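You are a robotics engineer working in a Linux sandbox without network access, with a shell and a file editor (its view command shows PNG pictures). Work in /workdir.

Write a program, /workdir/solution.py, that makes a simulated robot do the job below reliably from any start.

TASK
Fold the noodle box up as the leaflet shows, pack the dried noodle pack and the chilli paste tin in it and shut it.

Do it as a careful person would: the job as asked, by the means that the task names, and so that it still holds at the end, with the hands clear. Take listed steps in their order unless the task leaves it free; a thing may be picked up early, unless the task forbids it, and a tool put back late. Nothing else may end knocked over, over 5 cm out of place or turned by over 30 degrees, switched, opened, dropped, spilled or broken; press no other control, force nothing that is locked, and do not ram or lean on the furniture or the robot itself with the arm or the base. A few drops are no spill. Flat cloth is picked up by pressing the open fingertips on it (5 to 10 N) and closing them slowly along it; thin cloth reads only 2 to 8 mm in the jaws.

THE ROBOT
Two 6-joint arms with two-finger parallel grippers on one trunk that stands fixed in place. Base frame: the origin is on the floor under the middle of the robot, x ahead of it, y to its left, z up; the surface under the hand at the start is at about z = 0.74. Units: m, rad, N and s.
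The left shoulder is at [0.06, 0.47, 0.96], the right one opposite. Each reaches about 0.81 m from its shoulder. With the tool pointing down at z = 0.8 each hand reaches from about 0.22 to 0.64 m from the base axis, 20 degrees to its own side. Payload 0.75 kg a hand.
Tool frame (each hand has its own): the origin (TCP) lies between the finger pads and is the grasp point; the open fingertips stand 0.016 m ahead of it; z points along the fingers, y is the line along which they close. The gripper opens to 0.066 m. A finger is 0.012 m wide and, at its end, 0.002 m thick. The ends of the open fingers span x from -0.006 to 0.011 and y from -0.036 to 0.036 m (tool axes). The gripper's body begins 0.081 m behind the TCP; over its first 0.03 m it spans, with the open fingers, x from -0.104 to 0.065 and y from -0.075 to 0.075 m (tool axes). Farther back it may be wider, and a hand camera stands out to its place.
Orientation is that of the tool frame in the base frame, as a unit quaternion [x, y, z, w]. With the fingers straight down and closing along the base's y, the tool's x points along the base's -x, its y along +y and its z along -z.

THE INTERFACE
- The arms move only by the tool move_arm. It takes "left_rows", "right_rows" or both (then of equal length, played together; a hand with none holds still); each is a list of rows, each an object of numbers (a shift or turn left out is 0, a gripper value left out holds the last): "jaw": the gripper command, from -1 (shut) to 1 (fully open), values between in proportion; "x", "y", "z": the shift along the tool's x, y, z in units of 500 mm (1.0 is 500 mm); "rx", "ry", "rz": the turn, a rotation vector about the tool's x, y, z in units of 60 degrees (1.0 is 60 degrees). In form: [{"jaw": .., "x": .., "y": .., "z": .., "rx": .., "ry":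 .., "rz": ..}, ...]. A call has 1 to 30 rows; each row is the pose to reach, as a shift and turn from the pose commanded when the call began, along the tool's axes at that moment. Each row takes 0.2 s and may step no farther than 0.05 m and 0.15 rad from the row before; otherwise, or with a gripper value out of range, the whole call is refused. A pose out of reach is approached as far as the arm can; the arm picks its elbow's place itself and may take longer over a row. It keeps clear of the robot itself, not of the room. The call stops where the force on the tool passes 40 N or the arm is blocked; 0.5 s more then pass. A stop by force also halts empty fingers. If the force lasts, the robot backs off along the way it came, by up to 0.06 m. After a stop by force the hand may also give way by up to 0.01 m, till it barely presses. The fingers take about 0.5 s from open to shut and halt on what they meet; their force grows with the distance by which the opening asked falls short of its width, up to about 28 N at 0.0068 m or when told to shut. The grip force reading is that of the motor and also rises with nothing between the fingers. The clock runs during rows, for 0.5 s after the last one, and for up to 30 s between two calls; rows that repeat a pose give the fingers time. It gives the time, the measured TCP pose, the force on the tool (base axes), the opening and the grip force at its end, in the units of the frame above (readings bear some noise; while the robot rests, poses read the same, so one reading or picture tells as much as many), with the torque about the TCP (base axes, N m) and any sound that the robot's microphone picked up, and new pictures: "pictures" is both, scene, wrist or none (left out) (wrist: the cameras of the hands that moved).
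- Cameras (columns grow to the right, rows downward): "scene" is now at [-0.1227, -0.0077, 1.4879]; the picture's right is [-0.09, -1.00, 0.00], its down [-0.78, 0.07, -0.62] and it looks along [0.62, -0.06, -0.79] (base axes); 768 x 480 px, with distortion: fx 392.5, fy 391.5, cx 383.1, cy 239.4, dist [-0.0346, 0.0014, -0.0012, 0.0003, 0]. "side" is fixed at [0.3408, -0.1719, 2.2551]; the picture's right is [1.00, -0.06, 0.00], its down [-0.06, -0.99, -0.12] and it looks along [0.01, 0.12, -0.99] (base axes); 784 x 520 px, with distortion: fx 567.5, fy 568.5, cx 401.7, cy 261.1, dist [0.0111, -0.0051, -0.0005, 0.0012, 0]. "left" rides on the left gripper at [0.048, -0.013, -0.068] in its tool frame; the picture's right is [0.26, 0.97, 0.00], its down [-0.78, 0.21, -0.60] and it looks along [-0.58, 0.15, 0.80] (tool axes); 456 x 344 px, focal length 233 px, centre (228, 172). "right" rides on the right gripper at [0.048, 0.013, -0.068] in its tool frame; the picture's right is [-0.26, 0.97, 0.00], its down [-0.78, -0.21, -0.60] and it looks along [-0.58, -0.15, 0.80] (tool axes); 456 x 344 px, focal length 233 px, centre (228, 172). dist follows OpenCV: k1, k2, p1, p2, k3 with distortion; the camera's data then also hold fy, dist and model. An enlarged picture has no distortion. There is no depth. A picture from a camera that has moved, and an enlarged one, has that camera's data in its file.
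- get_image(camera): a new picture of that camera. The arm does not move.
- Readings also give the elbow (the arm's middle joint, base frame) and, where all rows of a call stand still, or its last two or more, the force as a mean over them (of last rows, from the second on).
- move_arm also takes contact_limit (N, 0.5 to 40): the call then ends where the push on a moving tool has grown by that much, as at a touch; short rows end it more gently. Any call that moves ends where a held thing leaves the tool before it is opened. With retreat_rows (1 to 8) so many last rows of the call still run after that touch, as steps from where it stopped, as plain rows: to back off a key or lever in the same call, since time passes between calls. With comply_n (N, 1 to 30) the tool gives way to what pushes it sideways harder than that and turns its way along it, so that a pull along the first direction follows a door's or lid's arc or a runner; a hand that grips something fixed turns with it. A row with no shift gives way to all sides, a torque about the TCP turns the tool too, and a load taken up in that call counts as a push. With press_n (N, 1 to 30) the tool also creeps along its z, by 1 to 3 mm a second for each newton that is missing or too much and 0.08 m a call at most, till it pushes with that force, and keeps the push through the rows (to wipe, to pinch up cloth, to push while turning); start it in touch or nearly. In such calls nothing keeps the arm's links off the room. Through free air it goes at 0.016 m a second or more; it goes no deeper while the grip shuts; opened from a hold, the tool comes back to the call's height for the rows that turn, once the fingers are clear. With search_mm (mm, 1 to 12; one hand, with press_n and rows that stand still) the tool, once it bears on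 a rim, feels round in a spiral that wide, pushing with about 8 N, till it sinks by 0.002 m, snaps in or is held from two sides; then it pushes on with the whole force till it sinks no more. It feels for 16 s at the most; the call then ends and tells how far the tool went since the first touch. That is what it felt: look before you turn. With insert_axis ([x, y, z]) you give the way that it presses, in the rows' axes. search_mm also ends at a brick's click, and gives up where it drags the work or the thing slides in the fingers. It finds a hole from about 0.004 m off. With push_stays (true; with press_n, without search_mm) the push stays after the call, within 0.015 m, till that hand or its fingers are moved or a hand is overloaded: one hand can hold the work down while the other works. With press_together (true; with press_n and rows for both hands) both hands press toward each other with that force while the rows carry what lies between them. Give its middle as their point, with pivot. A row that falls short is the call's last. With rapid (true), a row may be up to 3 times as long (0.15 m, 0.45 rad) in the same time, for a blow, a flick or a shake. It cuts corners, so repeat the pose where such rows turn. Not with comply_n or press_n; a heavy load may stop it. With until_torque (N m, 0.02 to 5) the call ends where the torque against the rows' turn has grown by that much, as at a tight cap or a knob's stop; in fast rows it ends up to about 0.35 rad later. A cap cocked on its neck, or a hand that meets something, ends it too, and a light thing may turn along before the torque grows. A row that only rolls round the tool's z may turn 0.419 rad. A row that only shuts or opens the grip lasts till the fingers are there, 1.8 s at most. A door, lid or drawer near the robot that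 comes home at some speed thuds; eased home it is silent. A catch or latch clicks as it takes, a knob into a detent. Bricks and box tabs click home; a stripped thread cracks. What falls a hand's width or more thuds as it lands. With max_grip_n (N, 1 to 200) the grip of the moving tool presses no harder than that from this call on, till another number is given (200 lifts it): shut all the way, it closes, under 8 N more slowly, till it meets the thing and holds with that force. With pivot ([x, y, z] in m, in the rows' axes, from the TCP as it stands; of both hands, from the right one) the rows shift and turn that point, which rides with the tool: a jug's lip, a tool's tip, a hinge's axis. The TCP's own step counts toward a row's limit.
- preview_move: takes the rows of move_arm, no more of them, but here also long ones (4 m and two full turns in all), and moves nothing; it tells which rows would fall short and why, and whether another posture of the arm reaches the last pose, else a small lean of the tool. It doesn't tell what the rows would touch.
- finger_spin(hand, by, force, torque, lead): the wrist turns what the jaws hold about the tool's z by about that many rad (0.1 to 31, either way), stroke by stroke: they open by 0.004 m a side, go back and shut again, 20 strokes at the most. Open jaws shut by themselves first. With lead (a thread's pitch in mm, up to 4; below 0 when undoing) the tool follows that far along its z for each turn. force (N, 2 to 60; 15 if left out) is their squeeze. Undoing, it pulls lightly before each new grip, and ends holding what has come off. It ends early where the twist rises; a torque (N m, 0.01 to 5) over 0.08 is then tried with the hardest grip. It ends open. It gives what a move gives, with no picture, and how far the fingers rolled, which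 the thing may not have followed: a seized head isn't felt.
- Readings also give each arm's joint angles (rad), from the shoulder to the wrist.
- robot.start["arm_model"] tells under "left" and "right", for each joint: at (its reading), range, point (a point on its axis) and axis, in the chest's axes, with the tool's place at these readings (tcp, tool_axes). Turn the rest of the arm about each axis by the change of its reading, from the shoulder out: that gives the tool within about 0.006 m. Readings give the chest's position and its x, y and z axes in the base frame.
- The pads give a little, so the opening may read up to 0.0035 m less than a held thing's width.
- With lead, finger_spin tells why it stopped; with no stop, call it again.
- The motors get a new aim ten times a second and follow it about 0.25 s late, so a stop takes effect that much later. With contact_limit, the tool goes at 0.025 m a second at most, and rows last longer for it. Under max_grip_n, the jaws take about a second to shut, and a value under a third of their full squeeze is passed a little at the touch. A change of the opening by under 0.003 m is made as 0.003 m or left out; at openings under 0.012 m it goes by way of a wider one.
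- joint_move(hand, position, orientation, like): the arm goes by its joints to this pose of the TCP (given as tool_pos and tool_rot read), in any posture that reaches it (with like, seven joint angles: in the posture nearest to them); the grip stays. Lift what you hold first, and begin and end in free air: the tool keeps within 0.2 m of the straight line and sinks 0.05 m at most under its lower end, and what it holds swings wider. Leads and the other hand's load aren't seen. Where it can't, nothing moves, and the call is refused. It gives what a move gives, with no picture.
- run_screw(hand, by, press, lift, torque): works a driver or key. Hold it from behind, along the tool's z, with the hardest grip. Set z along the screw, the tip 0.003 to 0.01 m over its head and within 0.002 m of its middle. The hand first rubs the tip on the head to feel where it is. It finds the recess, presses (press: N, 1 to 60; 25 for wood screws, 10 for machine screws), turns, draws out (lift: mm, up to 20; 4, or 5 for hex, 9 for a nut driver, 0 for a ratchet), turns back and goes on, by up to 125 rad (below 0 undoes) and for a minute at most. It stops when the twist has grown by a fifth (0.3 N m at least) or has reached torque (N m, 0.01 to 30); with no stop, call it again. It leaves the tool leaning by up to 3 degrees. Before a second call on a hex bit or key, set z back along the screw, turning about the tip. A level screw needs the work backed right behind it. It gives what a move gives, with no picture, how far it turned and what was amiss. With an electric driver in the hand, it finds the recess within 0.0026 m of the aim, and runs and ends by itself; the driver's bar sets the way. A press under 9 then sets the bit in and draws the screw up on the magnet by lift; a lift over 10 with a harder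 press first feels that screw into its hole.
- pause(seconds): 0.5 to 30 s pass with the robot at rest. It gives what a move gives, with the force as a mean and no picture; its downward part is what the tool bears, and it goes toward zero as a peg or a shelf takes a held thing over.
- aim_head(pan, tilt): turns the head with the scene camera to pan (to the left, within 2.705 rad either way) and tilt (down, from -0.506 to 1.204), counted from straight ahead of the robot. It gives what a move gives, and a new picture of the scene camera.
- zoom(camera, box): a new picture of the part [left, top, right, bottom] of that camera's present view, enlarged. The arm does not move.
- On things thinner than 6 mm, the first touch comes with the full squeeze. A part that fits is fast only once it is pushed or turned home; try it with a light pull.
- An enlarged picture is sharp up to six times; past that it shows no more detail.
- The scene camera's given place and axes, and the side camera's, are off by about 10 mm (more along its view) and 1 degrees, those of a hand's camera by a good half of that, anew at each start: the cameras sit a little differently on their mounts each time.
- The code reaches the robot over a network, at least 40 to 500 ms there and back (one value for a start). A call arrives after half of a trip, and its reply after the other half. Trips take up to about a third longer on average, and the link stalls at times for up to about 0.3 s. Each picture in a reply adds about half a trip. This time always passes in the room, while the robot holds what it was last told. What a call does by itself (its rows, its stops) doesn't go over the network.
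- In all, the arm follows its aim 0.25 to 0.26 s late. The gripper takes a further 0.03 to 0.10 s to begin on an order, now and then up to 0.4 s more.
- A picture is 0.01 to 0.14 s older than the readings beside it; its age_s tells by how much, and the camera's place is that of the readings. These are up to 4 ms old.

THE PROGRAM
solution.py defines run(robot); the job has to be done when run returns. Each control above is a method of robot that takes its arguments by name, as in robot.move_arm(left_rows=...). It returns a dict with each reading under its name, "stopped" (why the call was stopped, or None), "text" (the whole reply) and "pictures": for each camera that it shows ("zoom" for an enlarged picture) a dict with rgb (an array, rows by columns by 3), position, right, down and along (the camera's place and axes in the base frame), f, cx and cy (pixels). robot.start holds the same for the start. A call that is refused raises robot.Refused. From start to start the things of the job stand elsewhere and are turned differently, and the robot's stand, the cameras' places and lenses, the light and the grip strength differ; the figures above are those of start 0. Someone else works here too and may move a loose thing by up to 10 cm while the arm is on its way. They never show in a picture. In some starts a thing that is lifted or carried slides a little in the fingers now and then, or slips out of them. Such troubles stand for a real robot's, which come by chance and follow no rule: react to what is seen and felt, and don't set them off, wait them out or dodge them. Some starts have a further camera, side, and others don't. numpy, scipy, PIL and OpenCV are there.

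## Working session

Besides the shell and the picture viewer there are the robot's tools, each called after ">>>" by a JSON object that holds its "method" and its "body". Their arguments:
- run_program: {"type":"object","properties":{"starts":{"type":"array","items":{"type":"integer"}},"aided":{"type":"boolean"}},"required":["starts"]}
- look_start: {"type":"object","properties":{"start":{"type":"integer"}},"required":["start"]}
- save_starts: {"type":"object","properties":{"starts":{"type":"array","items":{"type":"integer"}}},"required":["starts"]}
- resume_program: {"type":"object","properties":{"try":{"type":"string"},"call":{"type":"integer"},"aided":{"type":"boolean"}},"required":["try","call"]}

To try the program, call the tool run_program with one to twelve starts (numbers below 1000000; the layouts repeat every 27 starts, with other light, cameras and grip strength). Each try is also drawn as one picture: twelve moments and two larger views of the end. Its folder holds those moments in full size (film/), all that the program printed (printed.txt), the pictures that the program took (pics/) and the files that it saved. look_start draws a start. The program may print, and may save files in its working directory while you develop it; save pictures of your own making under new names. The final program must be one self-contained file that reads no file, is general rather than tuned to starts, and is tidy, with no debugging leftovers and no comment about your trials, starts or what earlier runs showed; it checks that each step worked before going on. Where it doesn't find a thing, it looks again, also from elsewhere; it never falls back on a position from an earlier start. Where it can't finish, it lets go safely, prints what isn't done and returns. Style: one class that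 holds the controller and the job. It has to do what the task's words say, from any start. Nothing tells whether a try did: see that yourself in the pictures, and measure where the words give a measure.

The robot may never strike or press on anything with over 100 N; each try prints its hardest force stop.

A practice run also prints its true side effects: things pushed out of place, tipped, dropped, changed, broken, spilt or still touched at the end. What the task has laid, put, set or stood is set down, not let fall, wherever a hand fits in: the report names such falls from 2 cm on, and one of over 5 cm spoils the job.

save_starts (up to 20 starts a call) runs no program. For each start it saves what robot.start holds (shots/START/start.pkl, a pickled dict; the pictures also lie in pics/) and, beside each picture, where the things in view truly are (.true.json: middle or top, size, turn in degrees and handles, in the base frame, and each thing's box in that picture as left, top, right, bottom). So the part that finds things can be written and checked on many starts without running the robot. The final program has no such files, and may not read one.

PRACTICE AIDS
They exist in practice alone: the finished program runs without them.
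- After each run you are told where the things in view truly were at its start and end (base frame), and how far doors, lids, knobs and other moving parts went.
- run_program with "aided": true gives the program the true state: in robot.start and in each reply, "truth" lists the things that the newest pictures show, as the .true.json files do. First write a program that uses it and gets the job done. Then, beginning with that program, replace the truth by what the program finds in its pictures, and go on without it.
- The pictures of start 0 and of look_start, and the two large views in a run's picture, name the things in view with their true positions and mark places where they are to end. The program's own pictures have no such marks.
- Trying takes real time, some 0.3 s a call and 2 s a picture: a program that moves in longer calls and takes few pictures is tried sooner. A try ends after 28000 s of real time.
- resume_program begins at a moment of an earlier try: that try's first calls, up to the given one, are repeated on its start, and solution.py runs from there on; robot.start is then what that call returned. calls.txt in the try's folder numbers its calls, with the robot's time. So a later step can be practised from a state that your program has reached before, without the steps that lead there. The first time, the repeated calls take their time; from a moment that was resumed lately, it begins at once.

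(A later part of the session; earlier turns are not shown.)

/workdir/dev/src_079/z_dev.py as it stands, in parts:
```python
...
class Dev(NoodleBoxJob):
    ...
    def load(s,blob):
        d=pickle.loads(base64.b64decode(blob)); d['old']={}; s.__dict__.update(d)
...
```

```bash
cd /workdir && sed -n '/STAGE 2/,$p' runs/080_start206/log.txt | cut -c1-200
```

```text
[99] STAGE 2 standing the near side up
[100] drag_blank:935 l -61 -116 88.4 e -1 -1 -2 g0 r 22 165 91.8 e 2 0 2 g0 |box -0 0 -0.0  F 7 9
[101] OBS check_unmoved:894 0.2s err -0.1 0.2 -0.0  moved 0 q0.94
[102] drag_blank:937 l -58 -118 1.5 e 2 -3 -0 g0 r 23 166 2.7 e 3 1 1 g0 |box -0 0 -0.2  F 15 17
[103] OBS check_unmoved:894 0.2s err -0.1 0.3 -0.1  moved 0 q0.94
[104] drag_blank:945 l -136 -15 1.6 e -1 -4 0 g0 r 24 245 2.9 e -1 8 0 g0 |box -51 84 -14.0  F 21 9
[105] drag_blank:952 l -137 -14 1.5 e -3 -6 0 g0 r 23 246 2.7 e -3 15 -0 g0 |box -51 85 -14.0  F 24 24
[106] drag_blank:952 l -139 -14 1.1 e -6 -8 -0 g0 r 23 245 2.6 e -5 22 -0 g0 |box -52 86 -14.3  F 24 26
[107] drag_blank:952 l -139 -14 1.1 e -9 -10 -0 g0 r 23 245 2.7 e -7 29 0 g0 |box -53 85 -14.3  F 19 33
[108] drag_blank:952 l -140 -13 1.4 e -12 -12 -0 g0 r 22 245 2.7 e -9 36 -0 g0 |box -53 85 -14.3  F 15 39
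[109] let_up:616 l -62 -122 99.3 e 0 -0 -2 g0 r 17 173 102.5 e -1 -0 -0 g0 |box -8 -2 2.4  F 5 5
[110] rest:612 l 86 -341 261.3 e 1 -1 1 g0 r 86 499 260.5 e 1 -1 1 g0 |box -8 -2 2.4  F 7 5
[111] OBS bring_to:915 0.2s err 0.3 0.1 -0.2  moved 8 q0.96
[112] hold_down:982 r -17 -27 109.3 e 1 -1 6 g20 |box 0 0 -0.2  F 6 15
[113] OBS check_unmoved:894 0.2s err 0.3 0.2 -0.2  moved 0 q0.96
[114] hold_down:984 r -18 -26 6.3 e -0 0 1 g20 |box 0 0 -0.2  F 5 16
   TXT 115 right hand out of reach, approached as far as the arm can: row 2 (row 2: joint 2 at its end (1 is at the shoulder); short by 0.011 m and 0.035 rad)
[115] hold_down:985 r -18 -26 6.0 e 0 0 -0 g20 |box 0 0 -0.2  F 6 14
[116] OBS check_unmoved:894 0.2s err 0.3 0.4 -0.2  moved 0 q0.95
[117] lift_near_side:1040 l 101 -166 130.7 e 1 -1 -0 g66 |box 0 0 -0.2  F 5 13
[118] prise:1010 l 131 -13 107.0 e 1 -1 -1 g66 |box 0 0 -0.2  F 8 14
[119] prise:1012 l 132 -13 8.3 e 2 -1 1 g66 |box 0 0 -0.2  F 12 12
[120] prise:1016 l 121 -19 8.5 e 13 7 0 g66 |box -2 0 -0.5  F 5 12
[121] prise:1017 l 107 -25 17.1 e -1 1 1 g66 |box -2 1 -0.5  F 5 11
[122] prise:1018 l 132 -12 11.2 e -1 -0 -0 g66 |box -2 1 -0.5  F 4 10
[123] prise:1012 l 130 -12 8.6 e -0 -0 1 g66 |box -2 1 -0.5  F 11 12
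[124] prise:1016 l 119 -19 8.7 e 13 8 0 g66 |box -3 1 -1.2  F 5 10
[125] prise:1017 l 118 -21 14.1 e 12 5 -3 g66 |box -4 2 -1.6 S+=6 F 8 10
[126] prise:1018 l 109 -21 39.9 e 11 5 -1 g66 |box -5 3 -1.8 S+=32 F 8 10
[127] lift_near_side:1041 l 100 -165 133.4 e -0 -0 2 g66 |box -5 3 -1.8 S+=12 F 8 10
[128] rest:612 l 78 -341 257.6 e 1 0 -2 g66 |box -5 3 -1.8  F 6 10
[129] OBS lift_near_side:1043 0.6s err -0.0 0.1 -0.1 S+=12(12) moved 5 q0.86
[130] let_up:616 r -19 -29 125.8 e -2 -3 19 g20 |box 1 1 -0.1  F 4 7
[131] drag_blank:935 l 40 -117 89.3 e 0 -2 -1 g0 r 61 162 98.4 e 1 -3 8 g0 |box 1 1 -0.1  F 9 12
[132] OBS check_unmoved:894 0.2s err 0.4 0.5 -0.1  moved 1 q0.92
[133] drag_blank:937 l 42 -118 1.6 e 2 -3 -0 g0 r 67 160 5.6 e 7 -5 4 g0 |box 0 0 -0.1  F 14 4
[134] OBS check_unmoved:894 0.2s err 0.4 0.2 -0.1  moved 0 q0.92
[135] drag_blank:945 l 55 -120 2.0 e 2 -0 0 g0 r 101 146 4.7 e 20 -12 -1 g0 |box 11 -3 0.6  F 12 13
[136] drag_blank:952 l 55 -120 1.7 e 4 -1 0 g0 r 86 153 6.2 e 21 -14 1 g0 |box 11 -3 0.6  F 19 10
[137] drag_blank:952 l 55 -120 1.7 e 5 -1 0 g0 r 82 158 4.6 e 21 -13 -1 g0 |box 11 -3 0.6  F 22 8
[138] let_up:616 l 44 -119 100.3 e -1 -1 -1 g0 r 71 155 114.8 e 4 -5 10 g0 |box -1 -2 1.4  F 5 5
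[139] rest:612 l 86 -340 261.0 e 1 -0 1 g0 r 93 504 254.0 e 8 4 -6 g0 |box -1 -2 1.4  F 5 6
[140] OBS bring_to:915 0.2s err -0.0 0.1 0.0  moved 2 q0.93
[141] hold_down:982 r -0 85 121.0 e -0 -3 17 g66 |box -0 0 0.0  F 5 9
[142] OBS check_unmoved:894 0.2s err -0.0 0.2 0.0  moved 0 q0.94
[143] hold_down:984 r 2 83 15.5 e 2 -5 10 g66 |box -0 0 0.0  F 4 6
[144] hold_down:985 r 8 87 7.0 e 7 4 -8 g66 |box -0 0 0.0  F 4 5
[145] OBS check_unmoved:894 0.2s err -0.1 0.3 0.0  moved 0 q0.93
[146] fold_side:1072 l 134 -26 11.7 e -0 -1 -1 g66 |box -0 0 -0.3  F 4 6
[147] fold_side:1073 l 29 -24 39.1 e 4 1 -0 g66 |box -30 20 -16.6 S+=78 B-=1.4 F 10 5
[148] fold_side:1080 l 25 -23 33.5 e 4 2 -0 g66 |box -32 22 -18.2  F 10 5
[149] fold_side:1080 l 24 -23 32.2 e 4 2 -0 g66 |box -33 22 -18.6 S+=79 F 10 5
[151] fold_side:1082 l 92 -25 101.7 e -1 -0 0 g66 |box -34 23 -18.9 S+=46 F 9 6
[152] rest:612 l 79 -340 261.3 e 1 0 1 g66 |box -34 23 -19.2  F 4 5
[155] OBS raise_side:1102 1.2s err 0.1 0.5 -0.1 S+=46(46) moved 41 q0.94
[156] fold_side:1072 l 99 -25 26.8 e 0 -0 -0 g66 |box 0 0 -0.1 S+=22 F 4 5
[157] fold_side:1073 l 26 -24 40.3 e 1 1 1 g66 |box 0 0 -0.1 S+=35 F 11 5
[158] fold_side:1080 l 22 -23 35.8 e 0 1 1 g66 |box 0 0 -0.1  F 10 5
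[159] fold_side:1080 l 21 -24 33.7 e 0 1 0 g66 |box 0 0 -0.1  F 10 5
[161] fold_side:1082 l 91 -25 102.0 e -1 -0 1 g66 |box 0 0 -0.1  F 10 5
[162] rest:612 l 225 -305 260.8 e 1 1 1 g66 |box 0 0 -0.1  F 5 5
[163] OBS raise_side:1102 0.5s err -0.2 0.7 -0.1 S+=35(35) moved 0 q0.94
[164] fold_side:1072 l 134 -26 11.2 e -0 -1 -1 g66 |box -0 1 -0.1  F 4 5
[165] fold_side:1073 l 29 -22 40.0 e 3 3 0 g66 |box -0 1 -0.3 S+=134 F 12 5
[166] fold_side:1080 l 23 -22 34.4 e 2 2 1 g66 |box -0 1 -0.5 S+=144 F+=-4.8 B+=-6 F 13 4
[168] fold_side:1082 l 92 -26 100.7 e -1 -1 -1 g66 |box -1 1 -1.0 S+=86 F+=-1.1 B+=-1.2 F 10 6
[169] rest:612 l 224 -306 261.1 e 1 0 1 g66 |box -1 1 -1.0  F 5 5
[170] OBS raise_side:1102 0.6s err 0.1 0.7 0.2 S+=86(86) moved 2 q0.95
[171] let_up:616 r 15 71 122.3 e 1 -4 16 g66 |box 3 -1 -0.1  F 4 5
[172] rest:612 r -31 500 253.0 e 8 6 -7 g66 |box 3 -1 -0.1  F 3 6
[172] STAGE 3 standing the far side up
[173] drag_blank:935 l 61 -115 89.0 e 1 -0 -1 g0 r 25 162 101.3 e 5 -3 11 g0 |box 3 -1 -0.1  F 10 10
[174] OBS check_unmoved:894 0.2s err 0.4 0.1 0.1  moved 2 q0.97
[175] drag_blank:937 l 62 -117 1.6 e 2 -2 -0 g0 r 26 161 6.6 e 6 -4 5 g0 |box 0 0 0.1  F 15 4
[176] OBS check_unmoved:894 0.2s err 0.4 0.1 0.1  moved 0 q0.99
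[177] drag_blank:945 l 138 -96 2.1 e 3 1 0 g0 r 13 151 9.0 e 2 -3 2 g0 |box 71 19 2.1  F 10 10
[178] let_up:616 l 65 -117 101.5 e 0 -0 -1 g0 r 31 152 118.2 e 4 -5 9 g0 |box 39 14 -16.8  F 5 6
[179] rest:612 l 86 -340 260.6 e 1 -0 1 g0 r 95 502 252.8 e 10 2 -7 g0 |box 39 14 -16.8  F 5 7
[182] OBS bring_to:915 0.5s err -0.1 0.3 -0.2  moved 41 q0.96
[183] drag_blank:935 l 20 -116 89.1 e 0 -1 -1 g0 r -56 161 100.5 e 4 -4 11 g0 |box -0 0 -0.2  F 8 6
[184] OBS check_unmoved:894 0.2s err -0.0 0.2 -0.2  moved 0 q0.97
[185] drag_blank:937 l 22 -117 1.7 e 2 -2 -0 g0 r -52 162 5.0 e 8 -3 3 g0 |box -0 0 -0.2  F 16 4
[186] OBS check_unmoved:894 0.2s err -0.1 0.1 -0.1  moved 0 q0.98
[187] drag_blank:945 l 21 -133 2.0 e 0 -3 0 g0 r -128 118 4.9 e 2 2 -0 g0 |box 0 -15 -0.8  F 9 10
[188] let_up:616 l 22 -119 100.7 e 1 0 -1 g0 r -46 158 114.0 e 4 -5 9 g0 |box 35 -1 -17.1  F 5 5
[189] rest:612 l 86 -340 260.8 e 1 0 1 g0 r 94 504 253.1 e 9 4 -7 g0 |box 35 -1 -17.1  F 5 6
[192] OBS bring_to:915 0.5s err 0.2 0.8 0.3  moved 35 q0.96
[193] drag_blank:935 l 40 -115 88.7 e 0 -0 -1 g0 r -56 161 102.3 e 4 -4 12 g0 |box 0 1 0.3  F 7 8
[194] OBS check_unmoved:894 0.2s err 0.2 0.7 0.3  moved 0 q0.98
[195] drag_blank:937 l 42 -115 1.5 e 2 -0 -1 g0 r -53 162 7.2 e 7 -3 5 g0 |box 0 1 0.3  F 15 4
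[196] OBS check_unmoved:894 0.2s err 0.2 0.5 0.3  moved 0 q0.98
[197] drag_blank:945 l 41 -108 1.8 e 0 -2 0 g0 r -132 133 6.8 e 0 3 -0 g0 |box -3 7 0.9  F 22 10
[198] let_up:616 l 41 -119 99.8 e -1 -1 -2 g0 r -48 161 116.2 e 3 -4 9 g0 |box 34 5 -16.6  F 6 4
[199] rest:612 l 86 -341 260.6 e 1 -1 1 g0 r 93 503 252.7 e 8 3 -7 g0 |box 34 5 -16.6  F 5 7
[202] OBS bring_to:915 0.5s err 0.0 -0.3 0.0  moved 35 q0.96
RECOVER the box does not slide into place
[203] withdraw:623 r -85 495 252.8 e 8 6 -7 g0 |box 0 -0 0.0  F 4 7
[204] OBS recover:1602 1.0s err -0.1 -0.3 0.0 S+=85(85) S-=0(0) moved 0 q0.96
```

```bash
cd /workdir && sed -n '/STAGE 2/,/STAGE 3/p' runs/080_start215/log.txt | cut -c1-200; sed -n 80,140p runs/079_start215/calls.txt | tr '\n' ';'
```

```text
[99] STAGE 2 standing the near side up
[100] drag_blank:935 l 60 166 89.0 e -0 1 -1 g0 r 61 -115 90.7 e 1 -0 1 g0 |box -0 0 0.0  F 5 11
[101] OBS check_unmoved:894 0.2s err 0.0 0.2 -0.0  moved 0 q0.96
[102] drag_blank:937 l 63 167 1.5 e 3 2 -1 g0 r 61 -117 2.7 e 1 -2 1 g0 |box 0 1 -0.0  F 13 12
[103] OBS check_unmoved:894 0.2s err 0.2 1.0 -0.0  moved 0 q0.97
[104] drag_blank:945 l 91 -7 1.7 e -2 3 0 g0 r 75 -298 2.8 e 1 -5 0 g0 |box 17 -165 3.4 TG=1.4 F 17 10
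[105] let_up:616 l 60 171 100.6 e -1 1 -1 g0 r 61 -123 103.6 e -1 -1 1 g0 |box -3 8 0.1  F 6 6
[106] rest:612 l 86 500 260.2 e 1 0 0 g0 r 85 -339 261.9 e 0 1 2 g0 |box -3 8 0.1  F 4 5
[107] OBS bring_to:915 0.2s err -0.4 0.5 -0.1  moved 8 q0.95
[108] hold_down:982 l -19 -25 107.0 e -1 1 3 g20 |box -0 0 -0.1  F 13 4
[109] OBS check_unmoved:894 0.2s err -0.5 0.4 -0.1  moved 0 q0.95
[110] hold_down:984 l -20 -24 6.3 e -2 2 1 g20 |box -1 -1 -0.1  F 17 2
[111] hold_down:985 l -19 -25 5.7 e 1 -0 -1 g20 |box -1 -1 -0.1  F 17 3
[112] OBS check_unmoved:894 0.2s err -0.5 0.5 -0.0  moved 1 q0.96
[113] lift_near_side:1040 r 99 -165 131.4 e -1 -1 0 g66 |box -0 0 -0.0  F 17 5
[114] prise:1010 r 131 -12 108.1 e 1 -1 0 g66 |box -0 0 -0.0  F 18 7
[115] prise:1012 r 132 -14 4.9 e 2 -3 -3 g66 |box -0 0 -0.0  F 17 5
[116] prise:1016 r 122 -20 4.9 e 13 9 0 g66 |box -0 0 -0.0  F 17 5
[117] prise:1017 r 121 -22 10.5 e 13 7 -2 g66 |box -0 1 0.3 S+=6 F 18 8
[118] prise:1018 r 132 -15 7.7 e -0 -1 -0 g66 |box -0 1 -0.0 S+=1.0 F 18 3
[119] prise:1012 r 130 -13 5.6 e -0 -2 -2 g66 |box -0 1 -0.0  F 18 3
[120] prise:1016 r 122 -19 5.6 e 15 10 -0 g66 |box -0 1 -0.0  F 16 6
[121] prise:1017 r 121 -21 11.8 e 15 8 -2 g66 |box -0 1 -0.0 S+=8 F 17 7
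[122] prise:1018 r 112 -21 36.8 e 14 7 -1 g66 |box -1 1 -0.0 S+=32 F 17 8
[123] lift_near_side:1041 r 101 -164 132.2 e 0 1 1 g66 |box -1 1 -0.0 S+=12 F 18 7
[124] rest:612 r 91 -348 258.3 e 1 -1 -2 g66 |box -1 1 -0.0  F 17 7
[125] OBS lift_near_side:1043 0.6s err -0.7 0.7 -0.1 S+=13(12) moved 1 q0.87
[126] let_up:616 l -19 -24 104.2 e -0 -0 -2 g20 |box -1 1 -0.1  F 6 7
[127] hold_down:982 l -1 89 102.5 e -1 1 -1 g66 |box -1 1 -0.1  F 12 6
[128] OBS check_unmoved:894 0.2s err -0.7 0.7 -0.1  moved 0 q0.86
[129] hold_down:984 l -2 90 6.1 e -2 2 0 g66 |box -1 -0 -0.1  F 13 4
[130] hold_down:985 l -2 89 5.8 e 0 -0 -0 g66 |box -1 -0 -0.1  F 17 5
[131] OBS check_unmoved:894 0.2s err 0.1 0.6 -0.0  moved 1 q0.85
[132] fold_side:1072 r 136 -26 12.4 e 1 -1 -0 g66 |box 0 1 -0.0  F 17 4
[133] fold_side:1073 r 29 -22 40.0 e 3 3 0 g66 |box -1 2 0.3 S+=132 F 18 9
[134] fold_side:1080 r 24 -22 35.0 e 3 3 1 g66 |box -1 2 0.3 S+=141 F+=-2.7 F 18 10
[135] fold_side:1080 r 22 -22 33.5 e 3 3 2 g66 |box -1 2 0.3 S+=144 F+=-6 F 18 10
[137] fold_side:1082 r 93 -24 101.3 e 0 1 0 g66 |box -1 2 0.3 S+=87 F+=-1.2 F 18 10
[138] rest:612 r 93 -345 260.4 e 2 1 0 g66 |box -1 2 0.3  F 19 5
[139] OBS raise_side:1102 0.5s err 0.2 0.8 -0.0 S+=87(87) moved 1 q0.95
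[140] let_up:616 l -0 89 105.8 e 0 -1 0 g66 |box 0 1 -0.0  F 6 5
[141] rest:612 l 89 494 260.7 e 1 1 1 g66 |box 0 1 -0.0  F 7 4
[141] STAGE 3 standing the far side up
80 102.2 s joint_move;81 102.4 s zoom;82 110.4 s get_image;83 110.7 s zoom;84 111.1 s get_image;85 111.4 s get_image;86 115.1 s move_arm;87 115.3 s get_image;88 117.1 s move_arm;89 118.7 s move_arm;90 118.9 s get_image;91 120.8 s move_arm;92 123.5 s move_arm;93 126.4 s move_arm;94 126.5 s get_image;95 131.2 s move_arm;96 133.4 s move_arm;97 135.9 s move_arm;98 136.1 s get_image;99 136.4 s zoom;100 140.4 s move_arm;101 140.6 s zoom;102 142.8 s move_arm;103 143.0 s zoom;104 149.0 s move_arm;105 150.3 s move_arm;106 151.6 s move_arm;107 152.8 s move_arm;108 154.5 s move_arm;109 155.8 s move_arm;110 158.2 s move_arm;111 160.5 s move_arm;112 162.2 s joint_move;113 164.6 s move_arm;114 166.6 s move_arm;115 168.1 s joint_move;116 168.3 s zoom;117 169.2 s get_image;118 169.5 s zoom;119 174.8 s move_arm;120 175.0 s zoom;121 177.4 s move_arm;122 178.7 s move_arm;123 178.8 s zoom;124 182.5 s move_arm;125 184.4 s move_arm;126 186.8 s move_arm;127 190.5 s move_arm;128 194.8 s move_arm;129 197.0 s move_arm;130 199.1 s move_arm;131 202.8 s move_arm;132 207.0 s move_arm;133 210.9 s move_arm;134 215.0 s move_arm;135 218.3 s move_arm;136 218.5 s zoom;137 221.5 s move_arm;138 223.0 s move_arm;139 223.1 s zoom;140 225.3 s move_arm;
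```

```bash
cd /workdir && sed -n 1,130p src/a_model.py; python3 - <<'E'
import pickle,glob
d=pickle.load(open(sorted(glob.glob('shots/*/start.pkl'))[0],'rb'))
print(d['arm_model'] if 'arm_model' in d else d.keys())
E
```

```text
"""Folds a flat noodle box with two arms, packs the noodles and the tin in it and shuts it."""
import re
from contextlib import suppress
from types import SimpleNamespace

import cv2
import numpy as np
from scipy.ndimage import map_coordinates
from scipy.optimize import least_squares
from scipy.spatial.transform import Rotation

DEG = np.pi / 180
MM = 0.001
UP = np.array([0.0, 0.0, 1.0])
TABLE_Z = 0.74
HANDS = ('left', 'right')
SIDE = {'left': 1, 'right': -1}
OPEN = 66.0                                   # mm between the open fingers
LIFT_LEAD = 19.0                              # mm that the soft arm aims beyond a flap's edge

# ---------------------------------------------------------------- the arms
TIP = np.array([0.0025, 0.0, 0.016])          # fingertips in the tool frame
WRIST_TO_TIP = TIP + [0.0, 0.0, 0.1997]
UPPER_ARM, FOREARM = np.hypot(0.06, 0.3), 0.3
STIFFNESS = np.array([46.0, 260.0, 230.0, 12.0, 60.0, 10.0])        # N m / rad
FRICTION = np.array([1.4, 13.0, 8.0, 3.5, 4.0, 3.5]) * 1e-3         # rad of dead band
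SAG = np.array([0.0, 0.040, 0.020, 0.06, 0.035, 0.0])               # rad per metre of lever
HAND_BODY = MM * np.array([(x, y, -92) for x in (-24, 24) for y in (-76, 76)] +
                          [(-104, -26, -110), (-104, 26, -110), (65, -25, -88), (65, 25, -88)])
STAND = (0.195, 0.845)                        # the robot's stand lies behind this x and below this z
# how far off the joints' zeros, the hand camera's mount and the shoulder's seat may be (rad, m)
ARM_SPREAD = np.r_[0.015, 0.012, 0.012, 0.04, 0.03, 0.03, [0.005] * 3, [0.009] * 3, 0.004, 0.004, 0.002, 0.007, 0.007, 0.001]
HEAD_SPREAD = np.r_[[0.01] * 3, [0.02] * 3]


def rot(axis, angle):
    """Rotation matrix about a unit axis."""
    x, y, z = axis
    k = np.array([[0, -z, y], [z, 0, -x], [-y, x, 0]], float)
    return np.eye(3) + np.sin(angle) * k + (1 - np.cos(angle)) * k @ k


def rot_x(angle):
    return rot((1, 0, 0), angle)


def rot_y(angle):
    return rot((0, 1, 0), angle)


def rot_z(angle):
    return rot((0, 0, 1), angle)


def from_vector(vector):
    angle = np.linalg.norm(vector)
    return rot(np.asarray(vector) / angle, angle) if angle > 1e-12 else np.eye(3)


def to_vector(matrix):
    return Rotation.from_matrix(matrix).as_rotvec()


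def unit(vector):
    vector = np.asarray(vector, float)
    return vector / np.linalg.norm(vector, axis=-1, keepdims=True)


def shifted(origin, axes, error):
    """A pose moved by the first three numbers of error and turned by the last three."""
    return origin + error[:3], from_vector(error[3:]) @ axes


def wrap(angle):
    return (angle + np.pi) % (2 * np.pi) - np.pi


def attitude(heading, tilt, spin):
    """Tool pointing down, leant by tilt so that it points toward heading; its -x faces spin (degrees)."""
    across = (np.sin(heading * DEG), -np.cos(heading * DEG), 0)
    return rot(across, tilt * DEG) @ rot_z(spin * DEG) @ np.diag([-1.0, 1.0, -1.0])


def on_table(place, height=0.0):
    """The point that lies height mm over the table at this place."""
    return np.array([place[0], place[1], TABLE_Z + height * MM])


def in_open_hand(points):
    """Whether any of these points (tool axes, from the fingertips) lies in the wedge that the open fingers sweep."""
    x, y, z = points.T / MM
    return np.any((z < 0) & (abs(x) < 10 - 0.15 * z) & (abs(y) < np.minimum(37 - 0.4 * z, 80)))


def shoulder(hand):
    return np.array([0.06, 0.47 * SIDE[hand], 0.96])


def forward(hand, q):
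    """Fingertip position, tool axes and position Jacobian at these joint angles."""
    m = -SIDE[hand]
    waist = rot_z(m * q[0])
    upper = waist @ rot_y(q[1])
    elbow = shoulder(hand) + upper @ [0.06, 0, 0.3]
    fore = upper @ rot_y(q[2] - np.pi / 2)
    wrist = elbow + fore[:, 0] * FOREARM
    rolled = fore @ rot_x(m * q[3])
    bent = rolled @ rot_y(q[4])
    axes = bent @ rot_x(m * q[5]) @ rot_y(np.pi / 2)
    tip = wrist + axes @ WRIST_TO_TIP
    joints = np.array([m * UP, waist[:, 1], waist[:, 1], m * fore[:, 0], rolled[:, 1], m * bent[:, 0]])
    points = np.array([shoulder(hand), shoulder(hand), elbow, wrist, wrist, wrist])
    return tip, axes, np.cross(joints, tip - points).T


def inverse(hand, tip, axes):
    """Joint angles (elbow up, wrist bent down) for a fingertip pose, and the stretch of the arm."""
    m = -SIDE[hand]
    d = tip - axes @ WRIST_TO_TIP - shoulder(hand)
    out, stretch = np.hypot(d[0], d[1]), np.linalg.norm(d)
    heading = np.arctan2(d[1], d[0])
    cosine = (UPPER_ARM ** 2 + stretch ** 2 - FOREARM ** 2) / (2 * UPPER_ARM * stretch)
    rise = np.arctan2(d[2], out) + np.arccos(np.clip(cosine, -1, 1))
    lean = np.arctan2(0.3, 0.06) - rise
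    pitch = -np.arctan2(d[2] - UPPER_ARM * np.sin(rise), out - UPPER_ARM * np.cos(rise))
    w = (rot_z(heading) @ rot_y(pitch)).T @ axes @ rot_y(-np.pi / 2)
    return np.array([m * heading, lean, pitch - lean + np.pi / 2, m * np.arctan2(w[1, 0], -w[2, 0]),
                     np.arccos(np.clip(w[0, 0], -1, 1)), m * np.arctan2(w[0, 1], w[0, 2])]), stretch


{'left': {'at': [0.70529, 0.11694, 0.00017, 1.39731, 0.0, 1.64445, 0.70127], 'range': [[-3.05433, 3.05433], [-1.81514, 1.22173], [0.0, 0.0], [0.03491, 3.10669], [-3.05433, 3.05433], [-1.8326, 2.19911], [-3.05433, 3.05433]], 'point': [[0.06, 0.47, -0.048], [0.06, 0.47, 0.0], [0.06, 0.47, 0.0], [0.1317, 0.409, 0.291], [0.2837, 0.2795, 0.3023], [0.3598, 0.2148, 0.308], [0.3584, 0.216, 0.2033]], 'axis': [[0.0, 0.0, -1.0], [0.6482, 0.7615, 0.0], [0.0, 0.0, 0.0], [0.6482, 0.7615, 0.0], [-0.7602, 0.6472, -0.0566], [0.6482, 0.7615, 0.0], [0.0129, -0.011, 0.9999]], 'slides': [False, False, False, False, False, False, False], 'tcp': [0.3573, 0.217, 0.1083], 'tool_axes': [[-0.9999, 0.0031, 0.0122], [0.0033, 0.9999, 0.011], [-0.0121, 0.011, -0.9999]]}, 'right': {'at': [0.94998, 0.49306, 0.0, 1.17967, 0.00052, 1.48615, 0.9451], 'range': [[-3.05433, 3.05433], [-1.81514, 1.22173], [0.0, 0.0], [0.03491, 3.10669], [-3.05433, 3.05433], [-1.8326, 2.19911], [-3.05433, 3.05433]], 'point': [[0.06, -0.47, -0.048], [0.06, -0.47, 0.0], [0.06, -0.47, 0.0], [0.1731, -0.3118, 0.2361], [0.2888, -0.15, 0.2158], [0.3467, -0.0691, 0.2056], [0.3456, -0.0705, 0.1009]], 'axis': [[0.0, 0.0, 1.0], [-0.8134, 0.5817, 0.0], [0.0, 0.0, 0.0], [-0.8134, 0.5817, 0.0], [0.5786, 0.8092, -0.1016], [-0.8134, 0.5817, 0.0006], [-0.0104, -0.0136, -0.9999]], 'slides': [False, False, False, False, False, False, False], 'tcp': [0.3447, -0.0718, 0.0059], 'tool_axes': [[-0.9999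, -0.004, 0.0097], [-0.0041, 0.9999, -0.0136], [-0.0096, -0.0136, -0.9999]]}}
```

```bash
cd /workdir && grep -h "out of reach" runs/0[4-8]*/log.txt | sed 's/TXT [0-9]*//' | cut -c1-200 | sed 's/row [0-9]*/row N/g; s/short by.*//' | sort | uniq -c | sort -rn | head -20; grep -l "out of reach" runs/*/log.txt | wc -l; ls runs/*/log.txt | wc -l; grep -h -A1 "out of reach" runs/0[5-8]*/log.txt | cut -c1-220 | tail -40
```

```text
      3     right hand out of reach, approached as far as the arm can: row N (row N: joint 1 at its end (1 is at the shoulder); 
      3     left hand out of reach, approached as far as the arm can: row N (row N: joint 4, 6 at its end (1 is at the shoulder); 
      2     right hand out of reach, approached as far as the arm can: row N (row N: joint 2 at its end (1 is at the shoulder); 
      2     left hand out of reach, approached as far as the arm can: row N (row N: the arm would meet the robot's body; 
      2     left hand out of reach, approached as far as the arm can: row N (row N: joint 6 at its end (1 is at the shoulder); 
      2     left hand out of reach, approached as far as the arm can: row N (row N: joint 4, 5 at its end (1 is at the shoulder); 
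      2     left hand out of reach, approached as far as the arm can: row N (row N: joint 4 at its end (1 is at the shoulder); 
      1     right hand out of reach, approached as far as the arm can: row N (row N: the arm would meet the robot's body; 
      1     right hand out of reach, approached as far as the arm can: row N (row N: joint 6 at its end (1 is at the shoulder); 
      1     left hand out of reach, approached as far as the arm can: row N (row N: joint 2 at its end (1 is at the shoulder); 
5
107
[112] hold_down:818 r -19 -27 6.3 e 0 -0 -0 g20 |box -1 -1 0.0  F 5 18
--
   TXT 486 left hand out of reach, approached as far as the arm can: row 7 (row 7: joint 2 at its end (1 is at the shoulder); short by 0.006 m and 0.0 rad)
[486] get_under:1053 l -5 -75 5.2 e 1 -16 -4 g1 |box 0 54 0.3 tilt 1 FW=2.6 IW=59 F 20 3
--
   TXT 275 left hand out of reach, approached as far as the arm can: row 12 (row 12: joint 4, 6 at its end (1 is at the shoulder); short by 0.01 m and 0.052 rad)
[275] rest:598 l 76 391 245.0 e -4 -29 -15 g0 r 62 -315 222.1 e -18 105 -38 g0 |box -19 -66 9.3  F 5 7
--
   TXT 279 left hand out of reach, approached as far as the arm can: row 2 (row 2: joint 4, 6 at its end (1 is at the shoulder); short by 0.022 m and 0.035 rad)
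[279] drag_blank:907 l 26 434 229.1 e 6 269 139 g0 r 115 -182 187.0 e 95 -172 97 g0 |box -0 1 0.2  F 3 7
--
   TXT 283 left hand out of reach, approached as far as the arm can: row 10 (row 10: joint 4 at its end (1 is at the shoulder); short by 0.011 m and 0.035 rad)
[283] drag_blank:917 l 157 661 244.1 e 182 163 112 g0 r 294 -258 226.4 e 119 -168 130 g0 |box -0 1 0.2  F 4 3
--
   TXT 288 left hand out of reach, approached as far as the arm can: row 8 (row 8: joint 4, 5 at its end (1 is at the shoulder); short by 0.011 m and 0.0 rad)
[288] let_up:602 l 181 530 366.3 e 157 117 -11 g0 r 200 -357 335.6 e 65 -185 31 g0 |box -19 -66 9.3  F 5 4
--
   TXT 293 left hand out of reach, approached as far as the arm can: row 1 (row 1: joint 4, 6 at its end (1 is at the shoulder); short by 0.02 m and 0.035 rad)
[293] drag_blank:907 l 155 584 251.8 e 135 419 162 g0 r 359 -468 290.1 e 339 -458 200 g0 |box -0 1 0.2  F 3 5
--
   TXT 295 left hand out of reach, approached as far as the arm can: row 2 (row 2: joint 6 at its end (1 is at the shoulder); short by 0.009 m and 0.0 rad)
[295] drag_blank:909 l 157 580 203.9 e 137 415 202 g0 r 388 -457 240.4 e 368 -447 238 g0 |box -0 1 0.2  F 4 5
--
   TXT 297 left hand out of reach, approached as far as the arm can: row 4 (row 4: joint 4, 5 at its end (1 is at the shoulder); short by 0.015 m and 0.0 rad)
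   TXT 299 right hand out of reach, approached as far as the arm can: row 9 (row 9: joint 6 at its end (1 is at the shoulder); short by 0.003 m and 0.14 rad)
[300] drag_blank:917 l 240 597 247.8 e 167 -69 44 g0 r 466 -424 334.7 e 3 -102 94 g0 |box -0 1 0.2  F 2 7
--
   TXT 302 right hand out of reach, approached as far as the arm can: row 2 (row 2: joint 1 at its end (1 is at the shoulder); short by 0.004 m and 0.0 rad)
[302] drag_blank:924 l 195 773 225.1 e 383 105 21 g0 r 540 -338 324.7 e 135 -145 84 g0 |box -0 1 0.2  F 5 5
   TXT 303 right hand out of reach, approached as far as the arm can: row 1 (row 1: joint 1 at its end (1 is at the shoulder); short by 0.021 m and 0.0 rad)
[303] drag_blank:924 l 173 784 225.5 e 459 201 22 g0 r 540 -339 324.5 e 197 -159 84 g0 |box -0 1 0.2  F 6 4
   TXT 304 right hand out of reach, approached as far as the arm can: row 1 (row 1: joint 1 at its end (1 is at the shoulder); short by 0.022 m and 0.0 rad)
[304] drag_blank:924 l 154 784 224.6 e 520 295 21 g0 r 540 -339 323.7 e 258 -173 83 g0 |box -0 1 0.2  F 6 4
   TXT 305 left hand out of reach, approached as far as the arm can: row 8 (row 8: joint 4 at its end (1 is at the shoulder); short by 0.012 m and 0.035 rad)
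[305] let_up:602 l 382 600 265.0 e 126 -82 -60 g0 r 407 -689 437.6 e -54 -202 14 g0 |box -19 -66 9.3  F 5 8
   TXT 306 left hand out of reach, approached as far as the arm can: row 9 (row 9: joint 6 at its end (1 is at the shoulder); short by 0.027 m and 0.052 rad)
[307] rest:598 l 148 636 248.6 e 68 216 -11 g0 r 334 -783 335.7 e 254 -363 76 g0 |box -19 -66 9.3  F 5 8
--
   TXT 115 right hand out of reach, approached as far as the arm can: row 2 (row 2: joint 2 at its end (1 is at the shoulder); short by 0.011 m and 0.035 rad)
[115] hold_down:985 r -18 -26 6.0 e 0 0 -0 g20 |box 0 0 -0.2  F 6 14
```

```bash
cd /workdir && cat tools/dry.py; sed -n 130,200p src/a_model.py; grep -n "ASIDE" src/a_model.py
```

```text
"""dry.py layout... : plays tmp/job.py on an ideal robot and reports reach and clearance."""
import traceback,sys,pickle,json,glob,importlib.util; sys.path.insert(0,'/workdir/dev')
from geo import *
sp=importlib.util.spec_from_file_location('sol','/workdir/tmp/job.py'); M=importlib.util.module_from_spec(sp); sp.loader.exec_module(M)
FAST='-f' in sys.argv
class Fake:
    class Refused(Exception): pass
    def __init__(s):
        s.P={h:M.NoodleBoxJob.rest_pose(h) for h in HANDS}; s.jaw={h:1 for h in HANDS}; s.n=0; s.width={}; s.start=s.rep(); s.last=''; s.rows=0
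    def rep(s):
        r={'stopped':None,'text':'heard: click' if s.n%2 else '','clock':0}
        for h,(t,R) in s.P.items():
            r[h+'_tool_pos']=t-R@TIP; r[h+'_tool_rot']=Rotation.from_matrix(R).as_quat(); r[h+'_contact_force']=np.zeros(3); r[h+'_grip_width']=max((s.jaw[h]+1)*0.033,s.width.get(h,0)); r[h+'_grasp_force']=0
        return r
    def check(s,moving):
        o={}
        for h in moving:
            l=limits(h,*s.P[h])
            if l: o[h]=(0,' '.join(l))
        if FAST: return o
        A={h:arm(h,*s.P[h],s.jaw[h]) for h in HANDS}; g=gap(A['left'],A['right'])
        if g[0]<0.012: o['arms']=(g[0],f'{g[0]*1000:.0f} {g[1]}/{g[2]}')
        J=s.job; F=J.folds if J.mirror>0 else {k.translate(str.maketrans('+-','-+')):v for k,v in J.folds.items()}
        Bx=[b for b in boxparts(J.box,F)]
        tag=[f.name for f in traceback.extract_stack() if f.filename.endswith('job.py')]
        for h in moving:
            p=plate(A[h]); w=low(A[h])
            if p[0]<0.010: o[h+' plate']=(p[0],f'{p[0]*1000:.0f} {p[1]}')
            if w[0]<0.005: o[h+' table']=(w[0],f'{w[0]*1000:.0f} {w[1]}')
            g=gap(A[h] if 'rest' in tag or s.P[h][0][2]>0.815 else A[h][2:],Bx)
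            if g[0]<0.006: o[h+' box']=(g[0],f'{g[0]*1000:.0f} {g[1]}/{g[2]}')
        return o
    def move_arm(s,left_rows=None,right_rows=None,**k):
        s.n+=1; S=dict(s.P); R={'left':left_rows,'right':right_rows}; W={}
        for i in range(len(left_rows or right_rows)):
            s.rows+=1
            for h,rows in R.items():
                if rows:
                    r=rows[i]; t,A=S[h]; B=A@from_vector(np.array([r['rx'],r['ry'],r['rz']])*60*DEG)
                    s.P[h]=(t-A@TIP+A@[r['x'],r['y'],r['z']]*0.5+B@TIP,B); s.jaw[h]=r['jaw']
            for a,b in s.check([h for h in R if R[h]]).items():
                if a not in W or b[0]<=W[a][0]: W[a]=b
        t='; '.join(f'{a}: {b[1]}' for a,b in W.items())
        if t and t!=s.last: print('!!',s.n,[f'{f.name}:{f.lineno}' for f in traceback.extract_stack() if f.filename.endswith('job.py') and f.name not in('move','play','call','run','<lambda>')][-2:],t)
        s.last=t
        return s.rep()
    def joint_move(s,hand,position,orientation,like=None):
        s.n+=1; R=Rotation.from_quat(orientation).as_matrix(); s.P[hand]=(np.array(position)+R@TIP,R); return s.rep()
    def pause(s,**k): s.n+=1; s.rows+=k['seconds']*5; return s.rep()
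M.SAG[:]=0; M.FRICTION[:]=0; M.STIFFNESS[:]=1e9; M.LIFT_LEAD=-1e-6
class Dry(M.NoodleBoxJob):
    def calibrate(s):
        b=s.T['noodle box']; s.box=np.array([*b['centre'][:2],b['yaw']*DEG]); s.mirror=1 if np.cos(s.box[2])<0 else -1; s.front_hand,s.back_hand=HANDS[::s.mirror]; s.found_at=s.box[0]
        s.items={i.name:np.array([*s.T[i.name]['centre'][:2],s.T[i.name]['yaw']*DEG*(i is M.PACK)]) for i in (M.PACK,M.TIN)}; s.packed=set()
    def observe(s,e=None): s.folds.update(e or {})
    def find_item(s,i): return s.items[i.name]
    def hand_view(s,h): return h
    def draw_out(s,i,p): super().draw_out(i,p); s.items[i.name]=p+[0.1,0,0]; print('   draw')
    def look_at(s,*a): return None
    def spot_near(s,h,i,p,lifted=0):
        if h is None: return p if s.folds['back']<80 else None
        s.robot.width[h]=i.size[1]*MM; return p
    def pick_up(s,h,i,p,g,rim):
        a,goal=super().pick_up(h,i,p,g,rim); s.items[i.name]=np.array(goal)*[1,1,i is M.PACK]
        print('   carry',i.name,h,'rim',rim,'lean %.0f'%(np.arccos(-a[2,2])/DEG),np.round(goal,2))
        if rim: s.packed.add(i.name)
        return a,goal
    def rest(s,*h): super().rest(*h); s.robot.width={}
    def fold_side(s,side,f): super().fold_side(side,f); s.folds[M.panel('side',side)]=87
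    def roll_front(s): s.folds.update(front=89,top=90,inner=90); super().roll_front()
for n in [a for a in sys.argv[1:] if a[0]!='-']:
    print('== layout',n); R=Fake(); J=R.job=Dry(R); J.T={}
    for f in glob.glob(f'/workdir/shots/{n}/pics/*.true.json'):
        for t in json.load(open(f))['things']: J.T[t['name']]=t
    J.run(); print('calls',R.n,'time',R.rows*0.2+R.n*0.7)

def true_pose(hand, q, error):
    """Where the fingertips of an arm with these errors are when its joints read q."""
    tip, axes, _ = forward(hand, q + error[:6])
    seat, lean = shifted(shoulder(hand), np.eye(3), error[12:])
    return seat + lean @ (tip - shoulder(hand)), lean @ axes


def joints_for(hand, tip, axes, error):
    """What the joints of an arm with these errors read when its fingertips are at this pose."""
    seat, lean = shifted(shoulder(hand), np.eye(3), error[12:])
    return inverse(hand, shoulder(hand) + (tip - seat) @ lean, lean.T @ axes)[0] - error[:6]


# ---------------------------------------------------------------- the blank (mm; x across, y toward the lid)
def mirrored(half):
    return half + [(-x, y) for x, y in half[::-1]]


def flipped(outline):
    return [(-x, y) for x, y in outline[::-1]]


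SIDE_WALL = [(91, -58.8), (153, -58.8), (153, 58.8), (91, 58.8)]
FRONT_EAR = [(93.5, -114), (141.5, -114), (151.5, -94.5), (151.5, -58.8), (93.5, -58.8)]
BACK_EAR = [(97.5, 58.8), (151, 58.8), (147, 94.5), (120.5, 94.5)]
# name: parent, a point of the crease, the crease's axis, outline (anticlockwise)
PANELS = {
    'floor': (None, None, None, mirrored([(91, -61.2), (91, 61.2)])),
    'side+': ('floor', (91, 0), (0, -1, 0), SIDE_WALL),
    'side-': ('floor', (-91, 0), (0, 1, 0), flipped(SIDE_WALL)),
    'front ear+': ('side+', (0, -58.8), (-1, 0, 0), FRONT_EAR),
    'front ear-': ('side-', (0, -58.8), (-1, 0, 0), flipped(FRONT_EAR)),
    'back ear+': ('side+', (0, 58.8), (1, 0, 0), BACK_EAR),
    'back ear-': ('side-', (0, 58.8), (1, 0, 0), flipped(BACK_EAR)),
    'front': ('floor', (0, -61.2), (-1, 0, 0), mirrored([(91, -123.3), (91, -61.2)])),
    'top': ('front', (0, -123.3), (-1, 0, 0), mirrored([(89, -131.2), (89, -123.3)])),
    'inner': ('top', (0, -131.2), (-1, 0, 0), mirrored([(85.5, -191.7), (89, -131.2)])),
    'back': ('floor', (0, 61.2), (1, 0, 0), mirrored([(91, 61.2), (91, 125.4)])),
    'lid': ('back', (0, 125.4), (1, 0, 0), mirrored([(91, 125.4), (91, 242.5)])),
    'tongue': ('lid', (0, 242.5), (1, 0, 0), mirrored([(22, 242.5), (22, 256.5), (14, 268.3)])),
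}
OUTLINE = mirrored([(33, -191.7), (34, -194), (66, -194), (67, -191.7), (85.5, -191.7), (89, -131.2), (89, -123.3),
                    (91, -123.3), (91, -114), (141.5, -114), (151.5, -94.5), (151.5, -58.8), (153, -58.8), (153, 58.8),
                    (151, 58.8), (147, 94.5), (120.5, 94.5), (97.5, 58.8), (91, 58.8), (91, 242.5), (22, 242.5),
                    (22, 256.5), (14, 268.3)])
SLOTS = [[(x0, y0), (x0, y1), (x1, y1), (x1, y0)]
         for x0, x1, y0, y1 in ((32, 69, -55.7, -51.7), (-69, -32, -55.7, -51.7), (-25, 25, -130, -124.7))]
# the front wall at rest: flat, raised, sprung back from a roll in which its tabs didn't hold, and rolled
FRONT_SHAPES = [dict(front=front, top=top, inner=inner) for front, top, inner in
                ((0, 0, 0), (43, 38, 5), (51, 57, 60), (89, 87, 94))]
RAISED, SPRUNG_BACK, ROLLED = FRONT_SHAPES[1:]
LOCKED = {'side+': 89, 'side-': 89, 'front ear+': 91, 'front ear-': 91, **ROLLED}
UPRIGHT_BACK = {'back': 90, 'back ear+': 91, 'back ear-': 91}
CARD = 2 * MM
RIM = 65.0                                    # height of the folded walls
SIDES_ASIDE, PACKING_ASIDE = 80, 25           # how far toward the front hand the box lies for these steps


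def panel(kind, side):
    return kind + ('+' if side > 0 else '-')


def edge_samples(outlines, spacing=5):
    """Points (m) along the edges of outlines, and the normals that point away from the card."""
    points, normals = [], []
    for outline in outlines:
        corners = np.array(outline, float)
        for a, b in zip(corners, np.roll(corners, -1, axis=0)):
            length = np.linalg.norm(b - a)
            if length > 10:
186:SIDES_ASIDE, PACKING_ASIDE = 80, 25           # how far toward the front hand the box lies for these steps
```

```bash
cd /workdir && grep -l "out of reach" runs/*/log.txt; for f in $(grep -l "out of reach" runs/*/log.txt); do echo == $f; grep -m1 -B2 -A5 "out of reach" $f | cut -c1-230; done
```

```text
runs/050_start0/log.txt
runs/051_start9/log.txt
runs/053_start44/log.txt
runs/061_start107/log.txt
runs/080_start206/log.txt
== runs/050_start0/log.txt
[204] rest:451 r 95 -341 259.2 e -0 -0 -1 g66 |box 2 -1 -1.0  F 19 7
[205] OBS raise_sides:869 0.0s err 0.0 0.0 0.0 S-=88(88) moved 2 
   TXT 206 right hand out of reach, approached as far as the arm can: row 17 (row 17: the arm would meet the robot's body; short by 0.005 m and 0.0 rad)
[206] fold_side:844 r 135 -24 22.1 e 1 1 10 g66 |box 0 0 0.0  F 18 15
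[207] fold_side:845 r 28 -22 44.5 e 3 2 5 g66 |box -1 1 0.3 S+=132 F 19 9
[208] fold_side:854 r 23 -22 39.2 e 3 2 7 g66 |box -1 1 0.3 S+=142 F+=-2.9 F 18 8
[209] fold_side:854 r 20 -22 36.1 e 2 3 7 g66 |box -1 1 0.3 S+=146 F+=-8 B+=-2.2 F 18 10
[211] fold_side:856 r 93 -24 106.5 e 0 1 5 g66 |box -1 1 0.3 S+=88 F+=-1.1 F 19 9
== runs/051_start9/log.txt
[173] drag_blank:718 l -60 -116 92.8 e 0 -1 3 g0 r -38 165 89.1 e 2 -0 -1 g0 |box 0 0 0.0 tilt 1  F 11 3
[174] OBS check_unmoved:677 0.0s err 0.0 0.0 0.0  moved 0 
   TXT 175 left hand out of reach, approached as far as the arm can: row 3 (row 3: the arm would meet the robot's body; short by 0.007 m and 0.0 rad)
   TXT 175 stopped in row 4 (right hand): the force on the tool passed its limit at 45 N (the readings are from after the stop); the commanded pose is now the measured one
[175] drag_blank:720 l -59 -115 22.0 e 0 0 0 g0 r -47 167 22.9 e 0 0 0 g0 |box -5 2 0.7 tilt 2 B-=1.9 BW=2.3 LID=11 F 1 4
[176] withdraw:465 l -62 -132 53.6 e -0 -2 -5 g10 |box -5 2 0.7 tilt 2  F 13 4
[177] withdraw:467 l -61 -132 125.7 e 0 -2 -4 g10 |box -4 2 0.4 tilt 2  F 4 2
[179] withdraw:465 r -36 169 61.6 e 2 0 -1 g10 |box -5 7 0.5 tilt 1 BW=5 LID=0.9 F 7 9
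== runs/053_start44/log.txt
[110] OBS check_unmoved:727 0.0s err 0.0 0.0 0.0  moved 0 
[111] hold_down:817 r -19 -27 6.3 e -1 -1 1 g20 |box -1 -1 0.0  F 5 18
   TXT 112 right hand out of reach, approached as far as the arm can: row 3 (row 3: joint 2 at its end (1 is at the shoulder); short by 0.011 m and 0.035 rad)
[112] hold_down:818 r -19 -27 6.3 e 0 -0 -0 g20 |box -1 -1 0.0  F 5 18
[113] OBS check_unmoved:727 0.0s err 0.0 0.0 0.0  moved 1 
[114] prise_sides:872 l 101 -166 131.0 e 1 -1 -0 g66 |box 0 0 0.0  F 4 16
[115] prise:843 l 130 -14 107.3 e 0 -2 -1 g66 |box 0 0 0.0  F 8 16
[116] prise:845 l 130 -13 8.3 e 0 -1 0 g66 |box 0 0 0.0  F 12 15
== runs/061_start107/log.txt
[273] drag_blank:924 l 91 492 13.2 e 10 -16 7 g0 r 34 330 3.4 e -1 -0 0 g0 |box -0 270 16.8  F 25 4
[274] let_up:602 l 42 166 117.3 e -0 -1 4 g0 r 7 -3 101.7 e 1 -1 -2 g0 |box -19 -66 9.3  F 5 4
   TXT 275 left hand out of reach, approached as far as the arm can: row 12 (row 12: joint 4, 6 at its end (1 is at the shoulder); short by 0.01 m and 0.052 rad)
[275] rest:598 l 76 391 245.0 e -4 -29 -15 g0 r 62 -315 222.1 e -18 105 -38 g0 |box -19 -66 9.3  F 5 7
[278] OBS bring_to:887 0.8s err -0.4 0.7 0.2  moved 70 q1.00
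   TXT 279 left hand out of reach, approached as far as the arm can: row 2 (row 2: joint 4, 6 at its end (1 is at the shoulder); short by 0.022 m and 0.035 rad)
[279] drag_blank:907 l 26 434 229.1 e 6 269 139 g0 r 115 -182 187.0 e 95 -172 97 g0 |box -0 1 0.2  F 3 7
[280] OBS check_unmoved:866 0.3s err -0.4 0.7 0.2  moved 0 q1.00
== runs/080_start206/log.txt
[113] OBS check_unmoved:894 0.2s err 0.3 0.2 -0.2  moved 0 q0.96
[114] hold_down:984 r -18 -26 6.3 e -0 0 1 g20 |box 0 0 -0.2  F 5 16
   TXT 115 right hand out of reach, approached as far as the arm can: row 2 (row 2: joint 2 at its end (1 is at the shoulder); short by 0.011 m and 0.035 rad)
[115] hold_down:985 r -18 -26 6.0 e 0 0 -0 g20 |box 0 0 -0.2  F 6 14
[116] OBS check_unmoved:894 0.2s err 0.3 0.4 -0.2  moved 0 q0.95
[117] lift_near_side:1040 l 101 -166 130.7 e 1 -1 -0 g66 |box 0 0 -0.2  F 5 13
[118] prise:1010 l 131 -13 107.0 e 1 -1 -1 g66 |box 0 0 -0.2  F 8 14
[119] prise:1012 l 132 -13 8.3 e 2 -1 1 g66 |box 0 0 -0.2  F 12 12
```

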